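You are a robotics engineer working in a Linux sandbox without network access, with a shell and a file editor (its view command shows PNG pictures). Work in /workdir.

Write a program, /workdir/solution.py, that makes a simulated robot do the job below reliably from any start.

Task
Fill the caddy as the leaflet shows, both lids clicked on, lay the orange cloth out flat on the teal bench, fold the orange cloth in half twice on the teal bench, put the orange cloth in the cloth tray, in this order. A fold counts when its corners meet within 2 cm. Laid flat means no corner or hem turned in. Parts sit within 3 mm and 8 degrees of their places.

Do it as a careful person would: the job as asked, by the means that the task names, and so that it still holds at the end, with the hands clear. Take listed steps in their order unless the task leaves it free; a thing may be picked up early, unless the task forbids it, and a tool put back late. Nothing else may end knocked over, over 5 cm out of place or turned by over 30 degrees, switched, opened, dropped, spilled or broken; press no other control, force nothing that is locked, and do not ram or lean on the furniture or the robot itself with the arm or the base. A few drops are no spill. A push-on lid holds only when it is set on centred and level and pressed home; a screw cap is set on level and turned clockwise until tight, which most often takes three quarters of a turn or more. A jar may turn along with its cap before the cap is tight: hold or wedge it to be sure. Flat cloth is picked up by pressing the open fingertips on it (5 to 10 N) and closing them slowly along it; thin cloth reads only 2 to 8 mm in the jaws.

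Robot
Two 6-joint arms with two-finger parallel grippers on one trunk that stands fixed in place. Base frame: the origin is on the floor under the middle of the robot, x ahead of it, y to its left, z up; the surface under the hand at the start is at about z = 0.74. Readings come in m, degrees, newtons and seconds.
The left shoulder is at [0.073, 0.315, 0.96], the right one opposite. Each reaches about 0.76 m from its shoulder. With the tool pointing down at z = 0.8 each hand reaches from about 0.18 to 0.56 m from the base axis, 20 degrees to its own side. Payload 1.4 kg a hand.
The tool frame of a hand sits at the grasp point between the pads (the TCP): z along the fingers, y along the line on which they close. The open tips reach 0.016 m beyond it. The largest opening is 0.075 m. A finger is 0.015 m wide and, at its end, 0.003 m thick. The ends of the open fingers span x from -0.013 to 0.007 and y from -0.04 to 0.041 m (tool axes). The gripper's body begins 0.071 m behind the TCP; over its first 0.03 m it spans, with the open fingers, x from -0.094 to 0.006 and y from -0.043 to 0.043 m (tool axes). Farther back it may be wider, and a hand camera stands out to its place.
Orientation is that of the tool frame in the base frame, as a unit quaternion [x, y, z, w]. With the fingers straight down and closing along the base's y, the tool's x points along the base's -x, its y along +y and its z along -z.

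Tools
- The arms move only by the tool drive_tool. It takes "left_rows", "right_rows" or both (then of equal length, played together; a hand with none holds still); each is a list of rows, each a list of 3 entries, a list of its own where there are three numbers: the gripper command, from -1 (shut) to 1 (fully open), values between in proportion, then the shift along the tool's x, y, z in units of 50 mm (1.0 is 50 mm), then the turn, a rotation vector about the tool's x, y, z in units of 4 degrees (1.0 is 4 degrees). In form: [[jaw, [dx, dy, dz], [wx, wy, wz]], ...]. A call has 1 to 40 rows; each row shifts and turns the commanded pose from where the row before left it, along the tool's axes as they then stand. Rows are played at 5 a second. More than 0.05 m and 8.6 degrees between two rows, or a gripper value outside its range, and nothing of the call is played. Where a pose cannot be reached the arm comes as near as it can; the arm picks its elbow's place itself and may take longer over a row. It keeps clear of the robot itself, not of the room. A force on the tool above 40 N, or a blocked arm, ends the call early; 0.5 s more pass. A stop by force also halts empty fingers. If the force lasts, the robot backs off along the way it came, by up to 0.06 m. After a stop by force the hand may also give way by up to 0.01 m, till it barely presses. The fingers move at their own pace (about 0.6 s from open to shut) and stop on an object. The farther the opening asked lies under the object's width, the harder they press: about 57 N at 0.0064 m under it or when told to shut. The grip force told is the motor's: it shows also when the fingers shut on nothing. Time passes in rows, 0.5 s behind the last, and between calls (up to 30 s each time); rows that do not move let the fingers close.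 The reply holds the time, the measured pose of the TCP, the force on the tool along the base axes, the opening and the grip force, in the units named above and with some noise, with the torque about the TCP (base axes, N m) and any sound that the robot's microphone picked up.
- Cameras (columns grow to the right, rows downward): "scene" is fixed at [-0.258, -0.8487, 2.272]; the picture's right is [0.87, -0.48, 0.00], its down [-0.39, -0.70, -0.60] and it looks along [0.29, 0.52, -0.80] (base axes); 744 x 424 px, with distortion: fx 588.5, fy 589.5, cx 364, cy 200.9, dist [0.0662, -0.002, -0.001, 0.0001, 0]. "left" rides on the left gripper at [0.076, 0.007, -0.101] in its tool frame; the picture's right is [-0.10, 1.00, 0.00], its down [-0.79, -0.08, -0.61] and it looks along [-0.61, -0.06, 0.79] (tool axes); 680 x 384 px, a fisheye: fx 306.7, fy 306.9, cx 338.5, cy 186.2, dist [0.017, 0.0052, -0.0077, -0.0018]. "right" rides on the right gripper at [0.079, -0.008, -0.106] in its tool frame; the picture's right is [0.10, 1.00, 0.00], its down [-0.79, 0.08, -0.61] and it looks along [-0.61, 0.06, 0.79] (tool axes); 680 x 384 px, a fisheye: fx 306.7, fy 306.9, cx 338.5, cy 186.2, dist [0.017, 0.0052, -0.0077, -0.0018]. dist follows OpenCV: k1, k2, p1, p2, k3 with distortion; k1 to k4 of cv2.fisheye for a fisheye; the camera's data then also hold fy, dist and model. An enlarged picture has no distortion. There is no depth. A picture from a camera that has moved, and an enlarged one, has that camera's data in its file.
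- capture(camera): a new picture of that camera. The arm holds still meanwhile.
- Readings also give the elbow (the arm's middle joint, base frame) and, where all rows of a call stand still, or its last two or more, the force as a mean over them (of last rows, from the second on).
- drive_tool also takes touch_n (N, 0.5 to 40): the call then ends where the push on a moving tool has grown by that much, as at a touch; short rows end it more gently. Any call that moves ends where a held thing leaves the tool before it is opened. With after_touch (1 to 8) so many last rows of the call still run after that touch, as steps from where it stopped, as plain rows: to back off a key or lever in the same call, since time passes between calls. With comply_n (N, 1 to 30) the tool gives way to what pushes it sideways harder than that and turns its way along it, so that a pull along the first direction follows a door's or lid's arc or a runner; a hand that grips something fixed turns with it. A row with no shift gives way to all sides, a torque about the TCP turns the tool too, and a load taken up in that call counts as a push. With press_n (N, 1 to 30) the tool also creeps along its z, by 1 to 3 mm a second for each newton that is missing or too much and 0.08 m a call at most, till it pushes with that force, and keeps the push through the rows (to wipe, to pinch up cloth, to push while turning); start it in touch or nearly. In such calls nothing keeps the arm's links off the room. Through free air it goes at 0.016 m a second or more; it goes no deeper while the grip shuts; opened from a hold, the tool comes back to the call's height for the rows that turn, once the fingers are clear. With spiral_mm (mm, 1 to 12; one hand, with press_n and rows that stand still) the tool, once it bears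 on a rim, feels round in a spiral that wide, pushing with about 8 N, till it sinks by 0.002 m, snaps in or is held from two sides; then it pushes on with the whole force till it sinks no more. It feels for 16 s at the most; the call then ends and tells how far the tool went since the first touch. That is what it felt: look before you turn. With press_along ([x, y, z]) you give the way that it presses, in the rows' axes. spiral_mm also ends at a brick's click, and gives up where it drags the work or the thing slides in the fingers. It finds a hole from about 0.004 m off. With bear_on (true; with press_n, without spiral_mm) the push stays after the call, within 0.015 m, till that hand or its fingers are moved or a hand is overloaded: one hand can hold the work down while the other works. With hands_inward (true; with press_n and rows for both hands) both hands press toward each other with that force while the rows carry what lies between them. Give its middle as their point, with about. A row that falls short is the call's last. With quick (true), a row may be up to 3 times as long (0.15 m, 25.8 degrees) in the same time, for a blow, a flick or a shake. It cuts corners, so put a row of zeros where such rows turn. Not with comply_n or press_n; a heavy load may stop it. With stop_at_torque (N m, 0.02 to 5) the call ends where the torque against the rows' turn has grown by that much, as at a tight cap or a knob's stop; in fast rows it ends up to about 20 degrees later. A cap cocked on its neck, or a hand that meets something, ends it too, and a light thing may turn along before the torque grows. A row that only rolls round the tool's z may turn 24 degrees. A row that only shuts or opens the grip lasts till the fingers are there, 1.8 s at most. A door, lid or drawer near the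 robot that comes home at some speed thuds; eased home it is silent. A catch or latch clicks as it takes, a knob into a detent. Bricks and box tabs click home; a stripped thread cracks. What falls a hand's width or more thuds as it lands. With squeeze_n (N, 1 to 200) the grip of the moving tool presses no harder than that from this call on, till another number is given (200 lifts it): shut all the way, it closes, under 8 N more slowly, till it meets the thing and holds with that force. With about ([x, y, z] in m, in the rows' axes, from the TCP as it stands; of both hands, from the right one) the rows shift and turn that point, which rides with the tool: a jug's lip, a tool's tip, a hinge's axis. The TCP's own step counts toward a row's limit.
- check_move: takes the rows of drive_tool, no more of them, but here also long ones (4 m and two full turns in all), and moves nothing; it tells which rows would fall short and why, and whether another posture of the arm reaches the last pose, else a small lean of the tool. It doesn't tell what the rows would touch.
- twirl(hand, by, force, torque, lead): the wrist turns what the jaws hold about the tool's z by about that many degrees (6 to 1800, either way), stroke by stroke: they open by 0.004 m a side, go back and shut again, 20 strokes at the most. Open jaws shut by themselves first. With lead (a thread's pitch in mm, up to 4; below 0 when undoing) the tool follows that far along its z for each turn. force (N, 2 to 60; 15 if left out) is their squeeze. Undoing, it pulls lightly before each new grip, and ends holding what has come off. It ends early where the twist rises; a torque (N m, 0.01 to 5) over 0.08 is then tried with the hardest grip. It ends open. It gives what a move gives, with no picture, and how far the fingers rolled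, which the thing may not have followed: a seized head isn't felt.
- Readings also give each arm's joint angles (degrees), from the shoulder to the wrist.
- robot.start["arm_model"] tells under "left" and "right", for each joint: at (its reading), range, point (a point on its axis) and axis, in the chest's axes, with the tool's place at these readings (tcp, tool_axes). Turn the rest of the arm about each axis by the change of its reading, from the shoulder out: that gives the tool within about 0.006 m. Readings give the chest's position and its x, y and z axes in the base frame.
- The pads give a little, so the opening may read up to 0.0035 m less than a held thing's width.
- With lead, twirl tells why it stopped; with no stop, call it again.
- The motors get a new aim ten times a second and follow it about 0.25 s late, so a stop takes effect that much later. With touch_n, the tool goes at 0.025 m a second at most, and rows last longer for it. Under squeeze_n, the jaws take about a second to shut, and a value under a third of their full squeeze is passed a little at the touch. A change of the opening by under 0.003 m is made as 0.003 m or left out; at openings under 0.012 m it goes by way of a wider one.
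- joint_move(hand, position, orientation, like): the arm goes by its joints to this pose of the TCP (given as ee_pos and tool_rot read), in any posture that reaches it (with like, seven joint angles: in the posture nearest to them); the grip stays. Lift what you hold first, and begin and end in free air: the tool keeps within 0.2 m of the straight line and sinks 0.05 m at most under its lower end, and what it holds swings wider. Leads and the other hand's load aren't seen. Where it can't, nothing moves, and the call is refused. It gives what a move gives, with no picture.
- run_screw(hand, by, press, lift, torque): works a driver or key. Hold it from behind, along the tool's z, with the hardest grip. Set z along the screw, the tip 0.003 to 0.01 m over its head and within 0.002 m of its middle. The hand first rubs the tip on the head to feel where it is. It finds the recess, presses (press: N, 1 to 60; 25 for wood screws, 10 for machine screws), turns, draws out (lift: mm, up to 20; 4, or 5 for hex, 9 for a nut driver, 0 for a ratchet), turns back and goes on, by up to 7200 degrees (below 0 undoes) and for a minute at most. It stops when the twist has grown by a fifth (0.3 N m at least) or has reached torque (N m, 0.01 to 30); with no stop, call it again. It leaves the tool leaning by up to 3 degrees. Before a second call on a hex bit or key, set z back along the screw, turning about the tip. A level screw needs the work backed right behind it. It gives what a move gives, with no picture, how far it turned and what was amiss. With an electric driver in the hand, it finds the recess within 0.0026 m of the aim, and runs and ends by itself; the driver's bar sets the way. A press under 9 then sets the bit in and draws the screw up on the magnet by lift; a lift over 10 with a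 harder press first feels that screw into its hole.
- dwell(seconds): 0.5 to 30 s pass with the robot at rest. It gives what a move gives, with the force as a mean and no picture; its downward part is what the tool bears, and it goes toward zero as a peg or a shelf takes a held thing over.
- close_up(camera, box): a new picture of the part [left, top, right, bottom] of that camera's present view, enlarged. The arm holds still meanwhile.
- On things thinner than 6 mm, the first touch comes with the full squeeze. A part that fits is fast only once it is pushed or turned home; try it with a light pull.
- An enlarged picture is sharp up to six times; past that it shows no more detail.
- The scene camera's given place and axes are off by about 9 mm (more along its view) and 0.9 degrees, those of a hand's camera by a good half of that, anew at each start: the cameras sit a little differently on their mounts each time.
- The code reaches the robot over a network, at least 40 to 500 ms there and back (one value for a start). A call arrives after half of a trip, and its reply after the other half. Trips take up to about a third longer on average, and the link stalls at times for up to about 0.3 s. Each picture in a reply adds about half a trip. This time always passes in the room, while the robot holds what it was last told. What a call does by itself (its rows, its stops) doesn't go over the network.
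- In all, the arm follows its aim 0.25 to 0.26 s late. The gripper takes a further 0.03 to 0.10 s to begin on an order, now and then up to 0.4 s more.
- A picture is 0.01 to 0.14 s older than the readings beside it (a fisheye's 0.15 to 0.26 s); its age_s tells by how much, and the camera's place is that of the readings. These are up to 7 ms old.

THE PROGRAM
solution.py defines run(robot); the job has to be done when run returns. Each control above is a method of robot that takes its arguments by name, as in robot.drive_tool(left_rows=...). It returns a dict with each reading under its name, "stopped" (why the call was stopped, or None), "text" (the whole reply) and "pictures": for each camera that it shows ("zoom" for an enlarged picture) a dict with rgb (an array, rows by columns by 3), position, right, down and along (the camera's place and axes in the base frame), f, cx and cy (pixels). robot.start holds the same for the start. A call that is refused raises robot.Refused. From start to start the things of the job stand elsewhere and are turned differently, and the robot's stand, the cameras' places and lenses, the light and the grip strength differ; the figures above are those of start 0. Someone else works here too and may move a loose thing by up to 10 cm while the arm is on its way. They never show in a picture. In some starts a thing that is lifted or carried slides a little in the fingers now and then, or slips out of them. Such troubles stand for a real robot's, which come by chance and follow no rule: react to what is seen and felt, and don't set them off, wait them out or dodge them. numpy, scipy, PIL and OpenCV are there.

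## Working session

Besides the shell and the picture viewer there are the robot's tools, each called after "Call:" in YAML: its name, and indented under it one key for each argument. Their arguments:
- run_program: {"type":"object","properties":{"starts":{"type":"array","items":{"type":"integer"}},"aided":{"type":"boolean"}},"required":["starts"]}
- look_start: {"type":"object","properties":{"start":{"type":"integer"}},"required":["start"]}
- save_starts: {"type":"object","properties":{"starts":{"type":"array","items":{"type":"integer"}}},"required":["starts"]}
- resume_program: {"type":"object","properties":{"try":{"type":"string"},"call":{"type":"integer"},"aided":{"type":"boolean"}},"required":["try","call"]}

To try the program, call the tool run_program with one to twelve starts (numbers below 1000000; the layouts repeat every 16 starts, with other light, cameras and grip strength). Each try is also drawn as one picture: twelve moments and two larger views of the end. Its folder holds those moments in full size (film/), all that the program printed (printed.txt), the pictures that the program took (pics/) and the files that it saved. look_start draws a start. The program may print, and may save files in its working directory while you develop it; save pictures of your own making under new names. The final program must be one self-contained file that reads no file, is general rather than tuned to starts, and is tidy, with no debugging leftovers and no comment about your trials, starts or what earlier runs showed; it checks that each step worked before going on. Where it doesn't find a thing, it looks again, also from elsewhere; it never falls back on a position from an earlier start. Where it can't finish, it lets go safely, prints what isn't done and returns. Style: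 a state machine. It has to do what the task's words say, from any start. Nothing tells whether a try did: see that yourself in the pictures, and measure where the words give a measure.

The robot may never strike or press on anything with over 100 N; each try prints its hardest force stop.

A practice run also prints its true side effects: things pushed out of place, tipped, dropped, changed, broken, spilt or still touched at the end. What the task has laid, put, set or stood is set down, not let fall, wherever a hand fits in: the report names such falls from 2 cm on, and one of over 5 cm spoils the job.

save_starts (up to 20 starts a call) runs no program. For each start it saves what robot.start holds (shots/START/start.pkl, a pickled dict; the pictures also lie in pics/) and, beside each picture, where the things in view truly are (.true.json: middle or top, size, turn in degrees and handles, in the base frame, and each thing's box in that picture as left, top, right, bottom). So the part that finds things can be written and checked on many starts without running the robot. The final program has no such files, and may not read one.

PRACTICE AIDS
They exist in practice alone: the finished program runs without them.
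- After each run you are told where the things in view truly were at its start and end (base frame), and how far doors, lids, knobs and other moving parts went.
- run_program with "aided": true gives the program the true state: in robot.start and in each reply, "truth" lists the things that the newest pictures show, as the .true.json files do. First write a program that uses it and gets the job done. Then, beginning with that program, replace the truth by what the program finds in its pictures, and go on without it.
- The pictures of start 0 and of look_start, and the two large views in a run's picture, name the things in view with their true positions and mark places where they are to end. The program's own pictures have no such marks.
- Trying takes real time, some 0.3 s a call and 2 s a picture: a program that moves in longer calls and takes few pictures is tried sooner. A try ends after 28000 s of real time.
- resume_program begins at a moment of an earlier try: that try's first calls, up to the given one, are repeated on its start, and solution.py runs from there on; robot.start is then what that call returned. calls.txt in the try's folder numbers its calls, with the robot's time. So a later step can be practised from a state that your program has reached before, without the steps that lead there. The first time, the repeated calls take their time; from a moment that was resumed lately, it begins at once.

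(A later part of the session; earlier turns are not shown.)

```bash
cd /workdir/src; cat dbg.py x0.py y1.py xc.py x6.py; cat p5_parts.py | sed -n 60,175p
```

```text
import pickle as _pk, time as _tm, os as _os, traceback as _tb
LOG = []
def log(*a):
    LOG.append(a)
def say(*a):
    LOG.append(('say', ' '.join(np.array2string(x, precision=4, suppress_small=True, max_line_width=200) if isinstance(x, np.ndarray) else (f'{x:.4f}' if isinstance(x, float) else str(x)) for x in a)))
def dump():
    _pk.dump(LOG, open('log.pkl', 'wb'))
    open('say.txt', 'w').write('\n'.join(e[1] for e in LOG if e[0] == 'say')+'\n')
_call = Motion.call
def _logged(self, control, **arguments):
    r = _call(self, control, **arguments)
    self.calls = getattr(self, 'calls', 0) + 1
    if r.get('truth'): self.truth = {**getattr(self,'truth',{}), **{t['name']: t for t in r['truth'] if 'centre' in t or 'bench' in t['name']}}
    LOG.append(('call', self.calls, control, arguments, r))
    return r
Motion.call = _logged
_look = Hands.look
def _looked(self, arm, *a, **k):
    p = _look(self, arm, *a, **k)
    LOG.append(('look', self.calls, arm.name, tuple(p.pose), tuple(p.tool), p.opening, self.survey.state.copy()))
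    return p
Hands.look = _looked
def truth(m, name):
    return {**{t['name']: t for t in m.robot.start.get('truth', []) if 'centre' in t or 'bench' in t['name']}, **getattr(m, 'truth', {})}[name]
def gauge(m):
    if 'centre' not in truth(m,'cloth tray'): m.truth['cloth tray']['centre']=m.truth['cloth tray']['top']
    return vec((m.survey.pose_of('caddy').p[:2] - truth(m, 'cleaning caddy')['centre'][:2] + m.survey.pose_of('tray').p[:2] - truth(m, 'cloth tray')['centre'][:2]) / 2, 0)
class _P(_pk.Pickler):
    def persistent_id(self, o):
        if o is _ROBOT[0]: return 'robot'
        if isinstance(o, type) and globals().get(o.__name__) is o and o.__module__ == __name__: return 'class:' + o.__name__
class _U(_pk.Unpickler):
    def persistent_load(self, i): return _ROBOT[0] if i == 'robot' else globals()[i[6:]]
_ROBOT = [None]
def checkpoint(m, obj=None, tag=''):
    say('checkpoint', m.calls, tag, 't=%.0f' % m.reply.get('time_s',0))
    reply, m.reply = m.reply, {k: v for k, v in m.reply.items() if k != 'pictures'}
    _P(open('ck%d.pkl' % m.calls, 'wb')).dump(obj or m); m.reply = reply
def restore(path):
    o = _U(open(path, 'rb')).load(); m = getattr(o, 'hands', o)
    for a in m.arms.values(): a.__dict__.setdefault('astray', False); a.chain=Chain(_ROBOT[0].start['arm_model'][a.name], np.array(_ROBOT[0].start['chest position'])) if 'FAKE' in globals() else a.chain
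    return o
def guarded(robot, work):
    _ROBOT[0] = robot
    try: work(robot)
    except Exception as e: say("EXC",repr(e),[(f.name,f.lineno) for f in _tb.extract_tb(e.__traceback__)][1:]); print("EXC",repr(e)[:150])
    finally: dump()
def run(robot): guarded(robot, work)
def corners(m): return np.array(truth(m,'orange cloth')['own_corners'])+gauge(m)
def mm(a): return str((np.asarray(a)*1e3).round().astype(int).tolist())
def tell(m,tag):
    t=truth(m,'orange cloth'); say(tag,m.calls,'open',t['lies_open'],'top',t['top_z'],mm(corners(m)))
def _js(s):
    import json; return json.load(open(f'/workdir/shots/{s}/pics/000_scene.true.json'))['things']
def layout(robot):
    if 'FAKE' in globals(): return FAKE
    def key(T): return np.array([t for t in T if t['name']=='orange cloth'][0]['own_corners'])
    k=int(np.argmin([np.abs(key(_js(s))-key(robot.start['truth'])).sum() for s in range(16)]))
    base=_pk.load(open(f'/workdir/shots/{k}/start.pkl','rb'))['pictures']['scene']
    return k+16*int(norm(np.array(base['position'])-robot.start['pictures']['scene']['position'])>1e-3)
def begin(robot):
    """fresh: calibrate; resumed: the checkpoint whose hands stand as now"""
    import glob
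    if 'FAKE' in globals():
        m=restore(glob.glob('/workdir/runs/018_start0/ck*.pkl')[0]); m.posts={}; m.variant=FAKE; m.stage=0
        for a in m.arms.values(): a.told=a.chain.forward(a.q)
        if _os.environ.get('XY'):
            X,Y=map(float,_os.environ['XY'].split(',')); m.survey.state[38:40]=X-.005,Y+.26; m.survey.state[41:43]=X-.105,Y-.4
            m.posts={n:Post(to_world(m.survey.pose_of('caddy'),vec(x,y,.006)),r,.1) for n,(x,y,r) in HOLES.items()}
        return m
    if RESUME=='auto':
        import glob
        q=np.array(robot.start['left_joint angles']+robot.start['right_joint angles']) if 'left_ee_pos' in robot.start else None
        run,call=eval(open('/workdir/next.txt').read())[nth(FIRST)]; ck=sorted(glob.glob('/workdir/runs/%s/ck*.pkl'%run),key=lambda f:int(f.split('ck')[-1][:-4])); m=restore([f for f in ck if int(f.split('ck')[-1][:-4])<=call][-1])
        m.calls=call; m.call('dwell',seconds=.5)
        for a in m.arms.values(): a.jaw=a.width*(a.width>.005); a.astray=True; m.regain(a)
        return m
    if RESUME: return restore('/workdir/runs/%s.pkl'%RESUME)
    m=Hands(robot); m.variant=layout(robot); m.stage=0; m.calibrate()
    m.truth={**{t['name']:t for t in robot.start['truth'] if 'centre' in t},**m.truth}; checkpoint(m); return m

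NAMES={'dispenser':'blue pump dispenser','tube':'white swab tube','dropper':'yellow cleaner dropper','blower':'red dust blower','steel lid':'steel dispenser lid','green lid':'green tube lid'}
def m1(a): return str((np.asarray(a)*1e3).round(1).tolist())
def d1(R): return str(np.degrees(turn_of(R))[:2].round(1).tolist())
def true_foot(m,n):
    t=truth(m,NAMES[n]); return vec(t['centre'][:2],t['foot_top_z'][0])+gauge(m)
_fit=Parts.fit
def _f(self,pics,name,pose,*a,**k):
    if 'FAKE' in globals(): return pose,1.
    r,sh=_fit(self,pics,name,pose,*a,**k); log('fit',self.hands.calls,name,tuple(pose),tuple(r),sh,len(pics))
    if len(pics)==1 and not (a and a[0] is LOOSELY_HELD and sh<.55): say('   fit',self.hands.calls,name,'%.2f'%sh,'moved',m1(relative(pose,r).p),d1(relative(pose,r).R),'true',mm(true_foot(self.hands,name)-r.p),getattr(pics[0],'shows',''))
    return r,sh
Parts.fit=_f
if True:
    _det=Parts.detect
    def _d(self,pics,name):
        if 'FAKE' in globals(): return Pose(on_bench(true_foot(self.hands,name)),np.eye(3))
        r=_det(self,pics,name); t=true_foot(self.hands,name); say(' det',name,None if r is None else (mm(t-to_world(r,UP*PARTS[name].height/2)*[1,1,0]-UP*t[2]),'' if stands(r) else 'LYING %.0f'%heading(r.R[:,2])))
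        return r
    Parts.detect=_d
_push=Motion.push
def _pu(self,loads,point=(0,0,TIP),*a,**k):
    arm=list(loads)[0]; b=arm.pose; r=_push(self,loads,point,*a,**k)
    if len(loads)==1: say('   push',self.calls,m1(to_world(arm.pose,point)-to_world(b,point)),d1(arm.pose.R@b.R.T),'F',arm.force.round(0).tolist(),self.snaps,self.reply['stopped'])
    return r
Motion.push=_pu
_edge=Motion.edge_in
def _ed(self,arm,goal,onward,point,tries):
    c=self.calls; _edge(self,arm,goal,onward,point,tries); say('   edge',self.calls,self.calls-c,m1(to_world(arm.pose,point)-to_world(goal,point)))
Motion.edge_in=_ed
def work(robot):
    m=begin(robot)
    if 'FAKE' in globals():
        m.maps={}; m.snaps=0
        m.truth={t['name']:t for h in ('scene','left','right') for t in __import__('json').load(open(f'/workdir/shots/{FAKE}/pics/000_{h}.true.json'))['things'] if 'centre' in t}; robot.truth=[]
        m.truth.setdefault('cleaning caddy',{'centre':[.535,.46]}); c=m.truth['cleaning caddy']['centre']; m.truth['cloth tray']={'centre':[c[0]-.1,c[1]-.66]}
        m.survey.state[38:40]=c[:2]; m.survey.state[41:43]=c[0]-.1,c[1]-.66
    if not hasattr(m,'job'): m.job=Caddy(m); m.job.survey('dispenser'); checkpoint(m,tag='survey')
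    J=m.job
    for n in PARTS:
      for tries in range(5):
        if n in J.seated: break
        try:
            if n not in J.parts.poses: J.survey(n)
            J.take(n); say(n,'taken',m.calls,'%.0f/%.0f'%m.left.stance[1:],'w%.1f'%(m.left.width*1e3),'f%.0f'%m.left.squeeze,'hold',m1(J.hold.p))
            if m.variant%2==0 and tries==0 and PARTS[n].height>.02: m.straight({m.left:shifted(m.left.pose,-UP*.02)}); m.straight({m.left:Pose(m.left.pose.p,turn(m.left.pose.R[:,1]*(.6 if n in('tube','blower') else -.55))@m.left.pose.R)}); m.grip([m.left],OPEN); J._check_hold(n)
            J.carry(n); say(' carried',m.calls,'%.0f/%.0f'%m.left.stance[1:])
            if J.spot: J.set_down(n); say(' open 0'); continue
            for k in range(6):
                try: J.insert(n,k); break
                except Trouble as e:
                    if 'home' not in str(e) or k==5: raise
                    say('TROUBLE',m.calls,e)
            say(' in',m.calls,m1(to_world(m.left.pose,J.hold.p)-J.seat(n).pose.p))
            J.let_go(n,J.seat(n).pose); say(' open %.0f'%(m.left.jaw*1e3)); J.seated.append(n); J.sits(n,J.look()); checkpoint(m,tag=n)
        except Trouble as e:
            say('TROUBLE',m.calls,e,m.reply['text'][:200] if m.reply['stopped'] else '')
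            if 'not where' not in str(e) and 'not in the' not in str(e): raise
            m.grip([m.left],OPEN,squeeze_n=200); J.parts.note(n,None)
            m.straight({m.left:m.raised(m.left,m.left.pose,.9)})
_low=Caddy._lower
def _l(self,place,h):
    r=_low(self,place,h); n=min(PARTS,key=lambda n:(n in self.seated)); say('   low',self.hands.calls,'%.0f'%(h*1e3),m1(to_world(self.arm.pose,self.hold.p)-place.p),'true',mm(true_foot(self.hands,n)-self.seat(n).pose.p),truth(self.hands,NAMES[n]).get('tilt'),self.hands.snaps)
    if 'FAKE' in globals() and h==0: self.hands.snaps+=1
    return r
Caddy._lower=_l
if _os.environ.get('K'): Caddy.holds=lambda s,n:True; Survey.observe=lambda *a,**k:False; Parts.chart=lambda *a:None

def rect(m,p,hx,hy,yaw=0): m.model=p+np.array([[1,1,0],[1,-1,0],[-1,-1,0],[-1,1,0.]])*[hx,hy,0]@turn(UP*np.radians(yaw)).T
def seen(m,C,target,tag,arms=None):
    if 'FAKE' in globals():
        try: C.see(target,arms)
        except Trouble as e:
            if 'not found' not in str(e) and 'not clear' not in str(e): raise
        q=m.model; d=q-q.mean(0); q=q[np.argsort(np.arctan2(d[:,1],d[:,0]))]
        return Shape(np.vstack([np.linspace(q[i-1],q[i],100) for i in range(4)])[:,:2])
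    s=C.see(target,arms); t=truth(m,'orange cloth'); c=corners(m)
    log('see',m.calls,tag,s.outline[:,:2],s.tips[:,:2],c); d=np.sort(norm(c[:,None]-c[None])[np.triu_indices(4,1)])
    say(tag,m.calls,'open %.2f top %d'%(t['lies_open'],t['top_z']*1e3-740),'A%.2f U%.3f'%(s.area/CLOTH**2,s.unevenness()),'len',mm(s.lengths),'span',mm(s.spans),'gaps',mm(d[:2] if 'fold1' in tag else d[-2:] if tag[0]!='r' else d[:1]))
    return s
_pinch=Cloth.pinch
def _p(self,st,*a,**k):
    try: _pinch(self,st,*a,**k)
    finally: say('  pinch',self.hands.calls,*['%s %.0f/%.0f w%.1f %s'%(a.name[0],*a.stance[1:],a.width*1e3,mm(a.stance.tip-s.tip)) for a,s in st.items()],*['held %.0f/%.0f'%a.stance[1:] for a in self.both if a.laden and a not in st])
Cloth.pinch=_p
_rel=Cloth.release
def _r(self,arms,*a,**k):
    say('  drop',self.hands.calls,*['%s %.0f/%.0f w%.1f %s'%(a.name[0],*a.stance[1:],a.width*1e3,mm(a.stance.tip)) for a in arms]); _rel(self,arms,*a,**k)
Cloth.release=_r
_sc=Cloth.spot_corner
def _s(self,arm,near,out):
    if 'FAKE' in globals(): return near,-out
    r=_sc(self,arm,near,out); c=corners(self.hands); c=c[np.argsort(norm(c-r[0]))[:2]]; say('  corner',self.hands.calls,'off',mm(r[0]-near),'true',mm(c-r[0])); return r
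Cloth.spot_corner=_s
def nth(first):
    import glob
    return int(_os.environ.get('NTH',0)) if 'FAKE' in globals() else max(int(d.split('/')[-1][:3]) for d in glob.glob('/workdir/runs/[0-9][0-9][0-9]_*'))-first

def peek(m,F,H):
    L=m.left; m.park(m.right); m.travel({L:m.viewing(L,F,pointing(H-100,20),.2,10)},.85,rest=1,jaws=OPEN); m.look(L)
def flatten(m,C):
    c=C.site; rect(m,c,.12,.12); n=0; sides=[0,3,1,0,3,1]
    for i in range(12):
        s=seen(m,C,c,'r%d'%i); near=s.centre[0]<.46
        if near and s.unevenness()<.045+.002*i: return s
        if s.area<.68*CLOTH**2 or n>5: C.spread(s,sides.pop(0)); c=C.site; n=0
        else: c=C.drag(s,near); n+=1
        rect(m,c,.152*(1 if i>1 else .9),.152)
    raise Trouble('not flat')
def work(robot):
    m=begin(robot); C=Cloth(m)
    if not hasattr(m,'flat'): m.flat=flatten(m,C); checkpoint(m,tag='flat')
    if not hasattr(m,'strip'):
        c,m.way=C.fold_once(m.flat); rect(m,c,.152,.076,m.way); m.strip=seen(m,C,c,'fold1',[m.left]); checkpoint(m,tag='strip')
    def tell(t): say(t,m.calls,mm((corners(m)-F)@np.array([towards(H),towards(H+90),UP]).T))
    if not hasattr(m,'packet'):
        F,H=C.fold_twice(m.strip,m.way); m.left.strictness=m.right.strictness=1; peek(m,F,H); tell('free'); C.smooth(F,H,.014); peek(m,F,H); tell('wiped')
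        c=F-(towards(H)+towards(H+90))*.076; rect(m,c,.076,.076,H); m.packet=seen(m,C,c,'fold2'); m.way=H; checkpoint(m,tag='packet')
    C.stow(m.packet,m.way); rect(m,C.tray.p,.076,.076); seen(m,C,C.tray.p,'tray',[m.right]); checkpoint(m)
    "blower": Kind(("red",), [(0, 16), (1, 17), (22, 17), (32, 20.3), (42, 21), (54, 18.5), (66, 9), (66, 6.4),
                              (99, 2.2)], 0.04, 28)}
STANDING = vec(0.005, 0.005, 0.0005, 0.005, 0.005)
LYING = vec(0.002, 0.008, 0.006, 0.15, 0.06)


def fit_part(pictures, kind, pose, spread, blocked, reaches=(8, 6, 4, 3, 2, 1.5, 1.5), width=1.0):
    """Fit a part's pose to its edges in some pictures; gives it and the share of the edges that agree.

    The spread tells how far the pose may be off: three shifts and two tilts, in the part's axes. A soft part may be
    squeezed to a smaller width along its y.
    """
    information, offset, start = np.diag(spread ** -2), np.zeros(5), pose
    scale, outlines = vec(1, min((width + 0.0015) / (2 * kind.radius), 1), 1), []
    for picture in pictures:
        outline = kind.outline(to_local(pose, picture.pose.p) / scale)
        shows = ~blocked(to_world(pose, outline.points), picture.pose.p)
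        outlines.append(Outline(*(rows[shows] * scale for rows in outline)))
    for reach in reaches:
        found = [picture.edges(picture.tints, placed(pose, outline), reach * picture.zoom, 2.0)
                 for picture, outline in zip(pictures, outlines)]
        zooms = np.hstack([[picture.zoom] * len(edges.misses) for picture, edges in zip(pictures, found)])
        misses = np.hstack([edges.misses for edges in found]) / zooms
        slopes = np.vstack([np.hstack([edges.slopes @ start.R, cross(edges.points - pose.p, edges.slopes) @ start.R[:, :2]])
                            for edges in found]) / zooms[:, None]
        step = robust_step(misses, slopes, offset, information, reach / 3, 0.25 * reach)[0]
        offset += step
        pose = Pose(to_world(start, offset[:3]), start.R @ turn(vec(offset[3:], 0)))
    return pose, np.sum(np.abs(misses + slopes @ step) < 0.7) / max(sum(edges.tried for edges in found), 30)


class Parts:
    """Finds the parts and keeps track of their poses."""

    def __init__(self, hands):
        self.hands, self.poses = hands, {}

    def note(self, name, pose):
        """Record where a part stands, or with None that it is not known to stand anywhere."""
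        self.poses.pop(name, None)
        self.hands.posts.pop(name, None)
        if pose is not None:
            points = to_world(pose, PARTS[name].rings.points)
            foot = vec(to_world(pose, UP * PARTS[name].height / 2)[:2], points[:, 2].min())
            self.poses[name] = pose
            self.hands.posts[name] = Post(foot, norm((points - foot)[:, :2]).max(), np.ptp(points[:, 2]))

    def look(self, arm, held):
        """A picture whose pose is refined by as much of the caddy as the parts leave to be seen."""
        picture = self.hands.look(arm)
        clear = picture.clear.copy()
        for name, pose in {**self.poses, **held}.items():
            picture.hide(to_world(pose, PARTS[name].rings.points * 1.06))
        picture.shows, picture.clear = self.hands.survey.observe(picture, "caddy"), clear
        return picture

    def fit(self, pictures, name, pose, spread=None, extra=(), **options):
        """Fit a part's pose, leaving out the edges that the caddy and the other parts hide."""
        caddy, others = self.hands.survey.pose_of("caddy"), {**self.poses, **dict(extra)}
        others.pop(name, None)
        if spread is None:
            spread = STANDING if stands(pose) else LYING

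        def blocked(points, eye):
            rays = points[:, None] + unit(eye - points)[:, None] * np.arange(0, 0.13, 0.003)[:, None]
            depths = [PARTS[other].depth(to_local(at, rays)) + 0.001 for other, at in others.items()]
            depths.append((vec(FIXTURES["caddy"].half, FIXTURES["caddy"].height + 0.001) - np.abs(to_local(caddy, rays))).min(-1))
            return np.max(depths, (0, 2)) > 0

        return fit_part(pictures, PARTS[name], pose, spread, blocked, **options)

    @staticmethod
    def _likeness(pictures, kind, z, shapes):
        """For each shape and each place, how well the pictures agree that this is the part's section at a height."""
        views = np.array([picture.read(np.dstack([
            sum(picture.colour(colour) * share for colour, share in zip(kind.colours, (1, 0.5))), picture.colour("teal"),
            picture.clear]) * picture.clear[..., None], SHELF.pixels(picture, BENCH_Z + z)) for picture in pictures])
        own, teal = views[..., 0].sum(0) / (views[..., 2].sum(0) + 0.3), views[..., 1].max(0)
        kernels = [(np.float32(depth > 0.002), np.float32(np.abs(depth + 0.0065) < 0.0035)) for depth in shapes]
        return np.array([cv2.filter2D(own - teal, -1, core / core.sum()) + cv2.filter2D(teal - 0.5 * own, -1, 0.5 * rim / rim.sum())
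                         for core, rim in kernels])

    def _candidates(self, pictures, name):
        """The likeliest poses of a part on the bench, with their scores: standing, or if it is long also lying."""
        kind = PARTS[name]
        around = on_bench((np.moveaxis(np.indices((43, 43)), 0, -1) - 21) * SHELF.cell)
        levels = [kind.height] if kind.height < 0.02 else (0.008, 0.02, 0.035, 0.05)
        standing = np.mean([self._likeness(pictures, kind, z, [kind.radius_at(z) - norm(around[..., :2])]) for z in levels], 0)
        groups = [(standing, [upright(on_bench(np.zeros(2)))])]
        if kind.height > 0.02:
            poses = [kind.lying(np.zeros(2), way) for way in range(0, 360, 15)]
            shapes = [kind.depth(to_local(pose, around + UP * kind.radius)) for pose in poses]
            groups.append((self._likeness(pictures, kind, kind.radius, shapes), poses))
        for scores, poses in groups:
            scores[:, self.hands.gaps(on_bench(SHELF.xy) + UP * 0.001, [name, "cloth"]) < 0.006] = -1
            for _ in range(3):
                which, *cell = best = np.unravel_index(scores.argmax(), scores.shape)
                if scores[best] > 0.5:
                    yield min(scores[best], 1), shifted(poses[which], vec(SHELF.place(cell), 0))
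                scores[np.abs(np.arange(len(poses)) - which) < 4] -= norm(SHELF.xy - SHELF.place(cell)) < 0.025

    def detect(self, pictures, name):
        """A part's pose on the bench, or None."""
        best = 0.33, None
        for score, pose in self._candidates(pictures, name):
            pose, share = self.fit(pictures, name, pose)
            best = max(best, (share * score, PARTS[name].at_rest(pose)), key=lambda found: found[0])
        return best[1]

    def chart(self, pictures):
        """Map how far each place is from the cloth, and from anything large that covers the bench."""
        orange, teal = (np.max([SHELF.view(picture, picture.colour(name), BENCH_Z) for picture in pictures], 0) > 0.5
                        for name in ("orange", "teal"))
        for name, patch, size in (("cloth", orange & ~teal, 5), ("covered", ~teal, 19)):
            patch = cv2.morphologyEx(np.uint8(patch), cv2.MORPH_OPEN, np.ones((size, size)))
            self.hands.maps[name] = np.minimum(cv2.distanceTransform(1 - patch, cv2.DIST_L2, 3) * SHELF.cell, 1)
```

```bash
cd /workdir/src; cat p2_picture.py; sed -n 1,60p p5_parts.py; cat ../dev/fv.py ../dev/dry.sh ../dev/show.py
```

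```text
# ------------------------------------------------------------------ pictures

HUES = {"red": (-12, 14), "orange": (17, 39), "yellow": (42, 68), "green": (100, 150),
        "teal": (155, 194), "blue": (200, 235)}
Outline = namedtuple("Outline", "points tangents inward")
Edges = namedtuple("Edges", "points misses slopes tried")


class Picture:
    """A picture with its lens and the pose of its camera."""

    def __init__(self, data):
        self.rgb = data["rgb"]
        self.pose = Pose(np.array(data["position"], float),
                         squared_up(np.array([data["right"], data["down"], data["along"]]).T))
        self.focal = np.array([data["f"], data.get("fy", data["f"])])
        self.centre = np.array([data["cx"], data["cy"]])
        self.fisheye = data.get("model") == "fisheye"
        self.dist = np.array(data.get("dist", np.zeros(4)), float)
        self.size = np.array(self.rgb.shape[1::-1])
        self.zoom = self.focal[0] / 307
        smooth = cv2.GaussianBlur(self.rgb.astype(np.float32) / 255, (0, 0), 0.7)
        self.hue, self.saturation, self.value = cv2.split(cv2.cvtColor(smooth, cv2.COLOR_RGB2HSV))
        light = (self.rgb.astype(np.float32) / 255) ** 2.2
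        self.light = cv2.GaussianBlur(light, (0, 0), 0.7) * (100 / np.percentile(light[::4, ::4, 1], 70))
        self.tints = self.light @ np.float32([[1.5, 0, 0], [-0.35, -1, 0.4], [0, 1, 0]])
        self.clear = np.zeros(self.rgb.shape[:2], np.uint8)
        self.clear[2:-2, 2:-2] = 1
        if self.fisheye:
            rows, columns = np.indices(self.clear.shape)
            self.clear[np.hypot(columns - self.centre[0], rows - self.centre[1]) > 1.06 * self.focal[0]] = 0

    def _bend(self, square):
        k = self.dist
        square = np.minimum(square, 2.1)
        return 1 + square * (k[0] + square * (k[1] + square * (k[2] + square * k[3])))

    def project(self, points):
        local = to_local(self.pose, points)
        flat, depth = local[..., :2], local[..., 2:]
        if self.fisheye:
            off = norm(flat)[..., None] + 1e-12
            angle = np.arctan2(off, depth)
            return flat / off * angle * self._bend(angle ** 2) * self.focal + self.centre
        return flat / np.maximum(depth, 1e-3) * self.focal + self.centre

    def rays(self, pixels):
        flat = (np.asarray(pixels, float) - self.centre) / self.focal
        if not self.fisheye:
            return unit(np.concatenate([flat, np.ones_like(flat[..., :1])], -1)) @ self.pose.R.T
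        angle = off = norm(flat)[..., None] + 1e-12
        for _ in range(5):
            angle = off / self._bend(angle ** 2)
        return np.concatenate([flat / off * np.sin(angle), np.cos(angle)], -1) @ self.pose.R.T

    def on_plane(self, pixels, z):
        rays = self.rays(pixels)
        return self.pose.p + rays * (z - self.pose.p[2]) / np.minimum(rays[..., 2:], -1e-3)

    def colour(self, name):
        """The mask of one colour."""
        if name == "dark":
            return (self.value < 0.42) & (self.saturation < 0.33)
        if name == "pale":
            return (self.value > 0.4) & (self.saturation < 0.25)
        if name == "bare":
            return self.saturation < 0.33
        low, high = HUES[name]
        floor = {"teal": 0.28, "orange": 0.55, "yellow": 0.5, "red": 0.45}.get(name, 0.38)
        return ((self.hue - low) % 360 < high - low) & (self.saturation > floor) & (self.value > 0.12)

    def mix(self, *weights):
        """A weighted sum of the channels, in linear light scaled to the picture's middle brightness."""
        return self.light @ np.float32(weights)

    @staticmethod
    def read(image, pixels, outside=0.0):
        """An image's values at an array of pixels."""
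        pixels = np.asarray(pixels, np.float32)
        grid = pixels if pixels.ndim == 3 else pixels.reshape(-1, 1, 2)
        values = cv2.remap(image.astype(np.float32), grid, None, cv2.INTER_LINEAR,
                           borderMode=cv2.BORDER_CONSTANT, borderValue=[outside] * 3)
        return values.reshape(pixels.shape[:-1] + image.shape[2:])

    def shape(self, points):
        """The mask of the convex body that these points span."""
        mask = np.zeros_like(self.clear)
        points = points[to_local(self.pose, points)[:, 2] > (-0.02 if self.fisheye else 0.005)]
        if len(points) > 2:
            pixels = np.rint(self.project(points).clip(-20000, 20000)).astype(np.int32)
            cv2.fillConvexPoly(mask, cv2.convexHull(pixels), 1)
        return mask

    def hide(self, points):
        self.clear[self.shape(points) > 0] = 0

    def edges(self, image, outline, reach, floor):
        """Find where an image rises on the way out across an outline; any change counts in a colour image."""
        points, tangents, inward = outline
        at = self.project(points)
        along = unit(self.project(points + tangents * 1e-4) - at)
        out = along[:, ::-1] * [1, -1]
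        out *= -np.sign(((self.project(points + inward * 1e-4) - at) * out).sum(1))[:, None]
        seen = np.all([self.read(self.clear, at + out * side) > 0.99 for side in (-2, 2)], 0) if len(at) else []
        if not np.any(seen):
            return Edges(np.zeros((0, 3)), np.zeros(0), np.zeros((0, 3)), 0)
        points, at, along, out = points[seen], at[seen], along[seen], out[seen]
        steps = np.arange(-reach - 3, reach + 3.01, 0.5)
        lines = at[:, None] + out[:, None] * steps[:, None]
        profile = sum(self.read(image, lines + along[:, None] * side) for side in (-1.5, 0, 1.5)) / 3
        rise = gaussian_filter1d(profile, 1.4, axis=1, order=1) * 2
        rise = (norm(rise) if rise.ndim == 3 else rise) * (self.read(self.clear, lines) > 0.99)
        peaks = (rise >= np.roll(rise, 1, 1)) & (rise >= np.roll(rise, -1, 1)) & (np.abs(steps) <= reach)
        best = (rise * peaks * np.exp(-0.5 * (steps / reach) ** 2)).argmax(1).clip(1, len(steps) - 2)
        rows = np.arange(len(at))
        before, peak, after = (rise[rows, best + k] for k in (-1, 0, 1))
        found = peaks[rows, best] & (peak > floor) & (before != 0) & (after != 0)
        offset = steps[best] + 0.25 * (before - after) / np.minimum(before - 2 * peak + after, -1e-9)
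        slopes = np.stack([((self.project(points + axis * 1e-5) - at) * out).sum(1) for axis in np.eye(3)], 1) / 1e-5
        return Edges(points[found], -offset[found], slopes[found], len(at))


def joined(outlines):
    return Outline(*map(np.vstack, zip(*outlines)))


def placed(pose, outline):
    return Outline(to_world(pose, outline.points), outline.tangents @ pose.R.T, outline.inward @ pose.R.T)


def segment(a, b, inward, spacing, spare=0.002):
    length = norm(b - a)
    parts = np.linspace(spare, length - spare, max(int(length / spacing), 2))[:, None] / length
    return Outline(a + (b - a) * parts, np.tile(unit(b - a), (len(parts), 1)), np.tile(inward, (len(parts), 1)))


def circle(centre, radius, count=32):
    angles = np.arange(count) * 2 * np.pi / count
    out = np.column_stack([np.cos(angles), np.sin(angles), np.zeros(count)])
    return Outline(centre + radius * out, np.cross(UP, out), -out)


def block(low, high, count=2):
    """A lattice of points that fills a box."""
    return np.array(list(itertools.product(*np.linspace(low, high, count).T)))


def finger_points(opening, margin=0.0):
    """Points on each of the two fingers, in tool axes: slices of nine from the tip to the root."""
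    slices = ((TIP + margin, -0.007, 0.003), (-0.012, -0.026, 0.008), (-0.03, -0.039, 0.015), (-0.05, -0.06, 0.024),
              (-0.071, -0.094, 0.026))
    points = np.vstack([np.unique(block([back - margin, -margin, z], [0.006 + margin, thick + margin, z], 3), axis=0)
                        for z, back, thick in slices]) + [0, opening / 2, 0]
    return points, points * [1, -1, 1]


def hand_points(opening):
    """Points on the fingers, and points on the gripper's body and camera, in tool axes."""
    fingers = np.vstack([np.vstack([points, (points[:-9] + points[9:]) / 2]) for points in finger_points(opening)])
    body = block([-0.094, -0.055, -0.13], [0.006, 0.055, -0.071], 5)
    shell = (np.abs(body - body.mean(0)) > np.ptp(body, axis=0) * 0.49).any(1)
    return fingers, np.vstack([body[shell], block([0.05, -0.025, -0.135], [0.098, 0.025, -0.097], 3)])


def robust_step(misses, slopes, offset, information, scale, noise):
    """The change of parameters that best cancels the misses, given a prior; and the information after it."""
    step = np.zeros(len(offset))
    for widen in (4, 2, 1, 1, 1):
        weights = 1 / (1 + ((misses + slopes @ step) / (scale * widen)) ** 2) ** 2 / noise ** 2
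        total = slopes.T @ (weights[:, None] * slopes) + information
        step = -np.linalg.solve(total, slopes.T @ (weights * misses) + information @ offset)
    return step, total


class Plan:
    """A grid over the bench, on which pictures are seen from above."""

    def __init__(self, low, high, cell):
        self.low, self.cell = np.array(low), cell
        self.xy = np.stack(np.meshgrid(*(np.arange(a, b, cell) for a, b in zip(low, high)), indexing="ij"), -1)

    def pixels(self, picture, z):
        return picture.project(np.dstack([self.xy, np.full(self.xy.shape[:2], z)]))

    def view(self, picture, image, z):
        return picture.read(image * picture.clear, self.pixels(picture, z))

    def index(self, points):
        return (np.asarray(points)[..., :2] - self.low) / self.cell

    def place(self, index):
        return self.low + np.asarray(index) * self.cell


# ------------------------------------------------------------- seeing the parts

def stands(pose):
    return pose.R[2, 2] > 0.7


class Kind:
    """A turned part: its colours, its profile of (height, radius) in mm, and how it is held and seated."""

    def __init__(self, colours, profile, hold, squeeze, on="caddy", seat=0.005):
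        self.colours, self.hold, self.squeeze, self.on, self.seat = colours, hold, squeeze, on, seat
        self.heights, self.radii = np.array(profile).T / 1000
        self.height, self.radius = self.heights[-1], self.radii.max()
        self.rings = joined([circle(UP * z, r, int(r * 2400)) for z, r in zip(self.heights, self.radii)])

    def radius_at(self, z):
        return np.interp(z, self.heights + 1e-9 * np.arange(len(self.heights)), self.radii)

    def depth(self, points):
        """How far points lie inside the part, in its own axes."""
        z = points[..., 2]
        return np.minimum(self.radius_at(z) - norm(points[..., :2]), np.minimum(z, self.height - z))

    def lying(self, middle, way):
        """The part's pose on its side, with its middle over a point and its top end that way."""
        along = towards(way)
        return Pose(on_bench(middle) + UP * self.radius - along * self.height / 2, np.column_stack([-UP, towards(way + 90), along]))

    def at_rest(self, pose):
        """The nearest pose in which the part rests on the bench."""
        if stands(pose):
            return upright(on_bench(pose.p))
        return self.lying(to_world(pose, UP * self.height / 2), heading(pose.R[:, 2]))

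    def outline(self, eye):
        """The silhouette and a flat top's rim as seen from a point, in the part's own axes."""
        pieces = [self.rings]
        for z, r, rise, growth in zip(self.heights, self.radii, np.diff(self.heights), np.diff(self.radii)):
            cosine = (r + growth / rise * (eye[2] - z)) / norm(eye[:2]) if rise > 0.003 else 1
            for out in towards(heading(eye) + np.degrees(np.arccos(cosine)) * np.array([1, -1])) if abs(cosine) < 1 else ():
                start = out * r + UP * z
                pieces.append(segment(start, start + out * growth + UP * rise, -out, 0.002, 0.001))
        outline = joined(pieces)
        rays = outline.points[:, None] + unit(eye - outline.points)[:, None] * np.linspace(-0.03, 0.03, 81)[:, None]
        on_top = (outline.points[:, 2] > self.height - 0.0015) & (self.height < 0.02)
        return Outline(*(rows[(self.depth(rays).max(1) < 0.00005) | on_top] for rows in outline))


PARTS = {
    "dispenser": Kind(("blue", "pale"), [(0, 21), (1, 22), (52, 22), (59, 15), (59, 17), (66, 17), (66, 13.4),
                                         (73.3, 13.4), (75, 11.7)], 0.036, 25),
    "steel lid": Kind(("bare",), [(0, 17), (14, 17), (15, 16)], 0.0105, 35, "dispenser", 0.069),
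    "tube": Kind(("pale",), [(0, 12.3), (0.7, 13), (67, 13), (68, 12.3), (68, 10.6), (75, 10.6), (75, 8.2), (79, 7.8)],
                 0.046, 20),
    "green lid": Kind(("green",), [(0, 13.5), (14, 13.5), (15, 12.5)], 0.0105, 35, "tube", 0.073),
    "dropper": Kind(("yellow", "pale"), [(0, 14), (1, 15), (55.5, 15), (62.5, 8.5), (73, 8.5), (73, 3.3), (90, 1.5)],
                    0.038, 20),
    "blower": Kind(("red",), [(0, 16), (1, 17), (22, 17), (32, 20.3), (42, 21), (54, 18.5), (66, 9), (66, 6.4),
from show import *
import sys,os
W=int(sys.argv[2]); ims=[]; tags=sys.argv[3].split(',')
for run in map(int,sys.argv[1].split(',')):
  for d in sorted(glob.glob('/workdir/runs/%03d_start*'%run),key=lambda s:int(s.split('start')[1])):
    s=d.split('start')[1]
    if len(sys.argv)>4 and s not in sys.argv[4].split(','): continue
    LOG,calls,P=load(run,s)
    for e in LOG:
        if e[0]=='see' and any(e[2].startswith(t) for t in tags):
            n=e[1]; c=(e[4].min(0)+e[4].max(0))/2; h=.19 if np.ptp(e[4],axis=0).max()>.24 else .13; pl=Plan(c-h,c+h,2*h/W); ps=[P[k] for k in range(n-4,n+1) if k in P and P[k].tool.p[2]>.88]
            vs=[p.read(p.rgb,pl.pixels(p,.742)) for p in ps]; w=[p.read(p.clear,pl.pixels(p,.742))>.99 for p in ps]; im=vs[0]
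            for i,v in zip(vs[1:],w[1:]): im=np.where(v[...,None],i,im)
            im=np.uint8(im)[...,::-1].copy()
            for i,q in enumerate(e[5]): u=pl.index(q); cv2.circle(im,(int(u[1]),int(u[0])),3,[(255,0,0),(0,255,0),(0,0,0),(255,255,255)][i],1)
            im=im[::-1,::-1][:W,:W].copy(); cv2.putText(im,f'{s} {e[2]} {n}',(3,12),0,.42,(0,255,255),1); ims.append(im)
k=int(os.environ.get("N",1400//W)); ims+=[ims[0]*0]*(-len(ims)%k); cv2.imwrite('/workdir/v/a.png',np.vstack([np.hstack(ims[i:i+k]) for i in range(0,len(ims),k)]))
for k in "$@"; do b=$((k%16)); n=$(ls ../runs/018_start$b/ck* | grep -o 'ck[0-9]*' | tr -d ck); echo "== $k"; K=$k python3 fake.py 018_start$b $n v | grep -E "${G:-EXC|calls|UNRE|pinch}" | cut -c1-${W:-60} | awk '{printf "%s | ", $0} END {print ""}'; done
from lib import *
def load(run,start=None):
    d=glob.glob('/workdir/runs/%03d_start%s'%(run,'*' if start is None else start))[0]
    LOG=pickle.load(open(d+'/log.pkl','rb')); calls={e[1]:e for e in LOG if e[0]=='call'}; P={}
    for e in LOG:
        if e[0]=='look':
            r=calls[e[1]][4]; p=Picture(list(r['pictures'].values())[0]); p.pose=Pose(*e[3]); p.tool=Pose(*e[4]); p.opening=e[5]; p.state=e[6]; p.hand=e[2]; p.truth={t['name']:t for t in r.get('truth',[])}
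            p.unmasked=p.clear.copy()
            for pts in finger_points(p.opening,.002):
                for part in (pts[:18],pts[9:]): p.hide(to_world(p.tool,part))
            p.hide(to_world(p.tool, block([-0.1, -0.06, -0.13], [0.007, 0.06, -0.061], 6)))
            P[e[1]]=p
    return LOG,calls,P
if __name__=='__main__':
    LOG,calls,P=load(int(sys.argv[1]),sys.argv[2]); ims=[]
    for n,p in P.items():
        im=bgr(p); im[p.clear==0]//=2; sv=Survey([]); sv.state=p.state
        for name in FIXTURES:
            po=sv.pose_of(name); dots(im,p.project(placed(po,box_outline(FIXTURES[name],to_local(po,p.pose.p))).points),(0,0,255))
        cv2.putText(im,str(n),(5,28),0,1,(0,255,255),2); ims.append(im)
    sheet(ims,4,450)
```

View /workdir/start0/pics/000_scene.png

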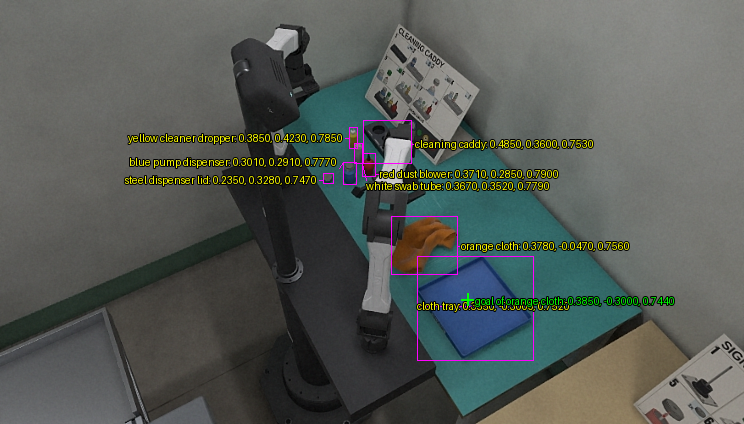

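```bash
cd /workdir; for s in 0 16 48; do echo == $s; cut -c1-190 runs/069_start$s/say.txt; done; ls runs/069_start0; cd dev; N=4 python3 fv.py 69 340 r,fold1 0,4
```

```text
== 0
checkpoint 30  t=64
r0 36 open 0.31 top 57 A0.31 U0.704 len [149, 212, 114, 215] span [115, 118, 130, 103] gaps [69]
  pinch 45 l -56/28 w2.0 [8, 4, 1] r 22/-0 w3.1 [-3, 3, -1]
  drop 53 l -67/3 w2.0 [267, 119, 764] r 16/-4 w3.1 [259, -116, 765]
r1 62 open 0.76 top 36 A0.80 U0.261 len [309, 273, 228, 307] span [196, 194, 163, 197] gaps [237]
r2 78 open 0.89 top 33 A0.92 U0.095 len [305, 292, 276, 287] span [210, 213, 200, 212] gaps [258]
r3 92 open 0.98 top 14 A1.00 U0.071 len [301, 304, 311, 309] span [222, 206, 214, 214] gaps [304]
r4 108 open 0.98 top 11 A1.01 U0.031 len [300, 306, 310, 309] span [219, 217, 215, 217] gaps [305]
r5 124 open 0.99 top 8 A1.01 U0.036 len [299, 304, 311, 310] span [217, 216, 216, 216] gaps [304]
checkpoint 124 flat t=0
  pinch 132 l 91/0 w2.4 [2, 1, 0] r 91/0 w1.9 [0, 2, -2]
  drop 134 l -2/44 w2.2 [615, -27, 752]
fold1 141 open 0.48 top 30 A0.53 U0.492 len [158, 312, 160, 307] span [168, 180, 178, 173] gaps [12, 14]
checkpoint 141 strip t=0
  corner 145 off [-5, -17, 0] true [[1, 6, 7], [-9, 5, 11]]
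  pinch 151 l -20/28 w3.1 [-3, 0, -1] held 100/45
  corner 155 off [24, -19, 0] true [[-2, 9, 1], [-20, 16, 2]]
  drop 156 l -103/36 w2.0 [504, 20, 754] r -91/-33 w1.9 [554, -69, 757]
free 164 [[2, 9, 1], [-36, 5, 4], [-28, 0, 30], [-11, 21, 2]]
wiped 175 [[2, 9, 1], [32, 7, 7], [47, -12, 1], [-10, 21, 2]]
fold2 182 open 0.27 top 30 A0.27 U0.741 len [165, 155, 142, 194] span [112, 113, 87, 103] gaps [50, 66]
checkpoint 182 packet t=0
  pinch 192 r -62/-0 w8.8 [7, 4, 0]
  drop 194 r -0/-0 w8.2 [387, -363, 755]
tray 201 open 0.28 top 31 A0.27 U0.740 len [194, 152, 141, 161] span [108, 114, 105, 109] gaps [48, 66]
checkpoint 201  t=0
== 16
checkpoint 42  t=75
r0 48 open 0.31 top 57 A0.30 U0.708 len [135, 217, 120, 208] span [114, 117, 128, 102] gaps [69]
  pinch 57 l -54/29 w1.8 [10, 6, 2] r 28/-1 w4.5 [-6, 6, -2]
  drop 66 l -68/3 w1.8 [269, 128, 764] r 13/-4 w1.9 [262, -127, 764]
r1 75 open 0.86 top 31 A0.87 U0.188 len [294, 254, 288, 312] span [217, 187, 199, 201] gaps [234]
r2 91 open 0.98 top 8 A0.99 U0.064 len [302, 303, 306, 308] span [220, 206, 212, 216] gaps [304]
r3 105 open 1.00 top 9 A1.01 U0.049 len [310, 306, 300, 310] span [220, 214, 210, 215] gaps [308]
checkpoint 105 flat t=0
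  pinch 116 l 86/-0 w1.8 [2, 0, 1] r 86/-0 w1.8 [1, 0, -2]
  drop 118 l -2/43 w1.8 [615, -21, 747]
fold1 125 open 0.48 top 31 A0.52 U0.507 len [160, 315, 155, 309] span [170, 177, 188, 172] gaps [9, 23]
checkpoint 125 strip t=0
  corner 129 off [-13, -19, 0] true [[-3, 2, 1], [14, 14, 3]]
  pinch 134 l -18/25 w1.9 [5, 1, 0] held 106/45
EXC Trouble("the cloth's corner is not where it should be") [('work', 1525), ('fold_twice', 1359), ('_s', 1501), ('spot_corner', 1218)]
== 48
checkpoint 30  t=72
r0 36 open 0.31 top 57 A0.31 U0.698 len [163, 217, 108, 214] span [117, 119, 129, 104] gaps [69]
  pinch 49 l -56/24 w1.6 [4, 2, 0] r 20/0 w1.9 [-1, 8, -1]
  drop 58 l -68/2 w1.6 [266, 135, 766] r 14/-3 w1.9 [265, -123, 764]
r1 67 open 0.81 top 31 A0.84 U0.204 len [313, 265, 250, 308] span [213, 181, 181, 199] gaps [231]
r2 84 open 0.88 top 21 A0.90 U0.210 len [304, 274, 281, 309] span [208, 206, 171, 217] gaps [260]
r3 98 open 0.97 top 14 A0.99 U0.071 len [313, 292, 295, 314] span [222, 209, 209, 214] gaps [292]
r4 115 open 0.96 top 14 A0.99 U0.076 len [299, 295, 309, 311] span [216, 209, 202, 219] gaps [290]
r5 131 open 0.98 top 13 A1.01 U0.042 len [305, 300, 309, 313] span [220, 214, 215, 215] gaps [305]
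checkpoint 131 flat t=0
  pinch 140 l 87/-0 w2.2 [1, 0, 0] r 88/0 w2.2 [-1, 0, -3]
  drop 142 l -2/44 w2.2 [616, -24, 758]
fold1 149 open 0.48 top 28 A0.53 U0.501 len [158, 316, 161, 306] span [167, 180, 180, 174] gaps [12, 13]
checkpoint 149 strip t=0
  corner 153 off [-18, -19, 0] true [[-3, -2, 1], [7, 7, 1]]
  pinch 161 l -21/28 w1.6 [0, -2, 2] held 112/41
  corner 166 off [27, -13, 0] true [[2, 0, 1], [-29, 8, 2]]
  drop 167 l -98/36 w1.6 [503, 29, 753] r -93/-32 w2.2 [559, -66, 756]
free 174 [[1, -1, 1], [-113, -1, 16], [-36, 9, 9], [-18, 15, 2]]
wiped 185 [[1, -2, 1], [-106, 3, 14], [16, -1, 11], [-11, 15, 3]]
fold2 192 open 0.25 top 53 A0.24 U0.768 len [151, 129, 155, 177] span [96, 105, 103, 109] gaps [108, 121]
checkpoint 192 packet t=0
  pinch 200 r -58/-0 w3.0 [9, 3, -1]
  drop 202 r 0/-0 w2.7 [387, -360, 754]
tray 209 open 0.25 top 39 A0.25 U0.763 len [171, 150, 127, 163] span [117, 98, 99, 109] gaps [117, 126]
checkpoint 209  t=0
calls.txt
ck124.pkl
ck141.pkl
ck182.pkl
ck201.pkl
ck30.pkl
film
film.png
log.pkl
pics
printed.txt
say.txt
solution.py
```

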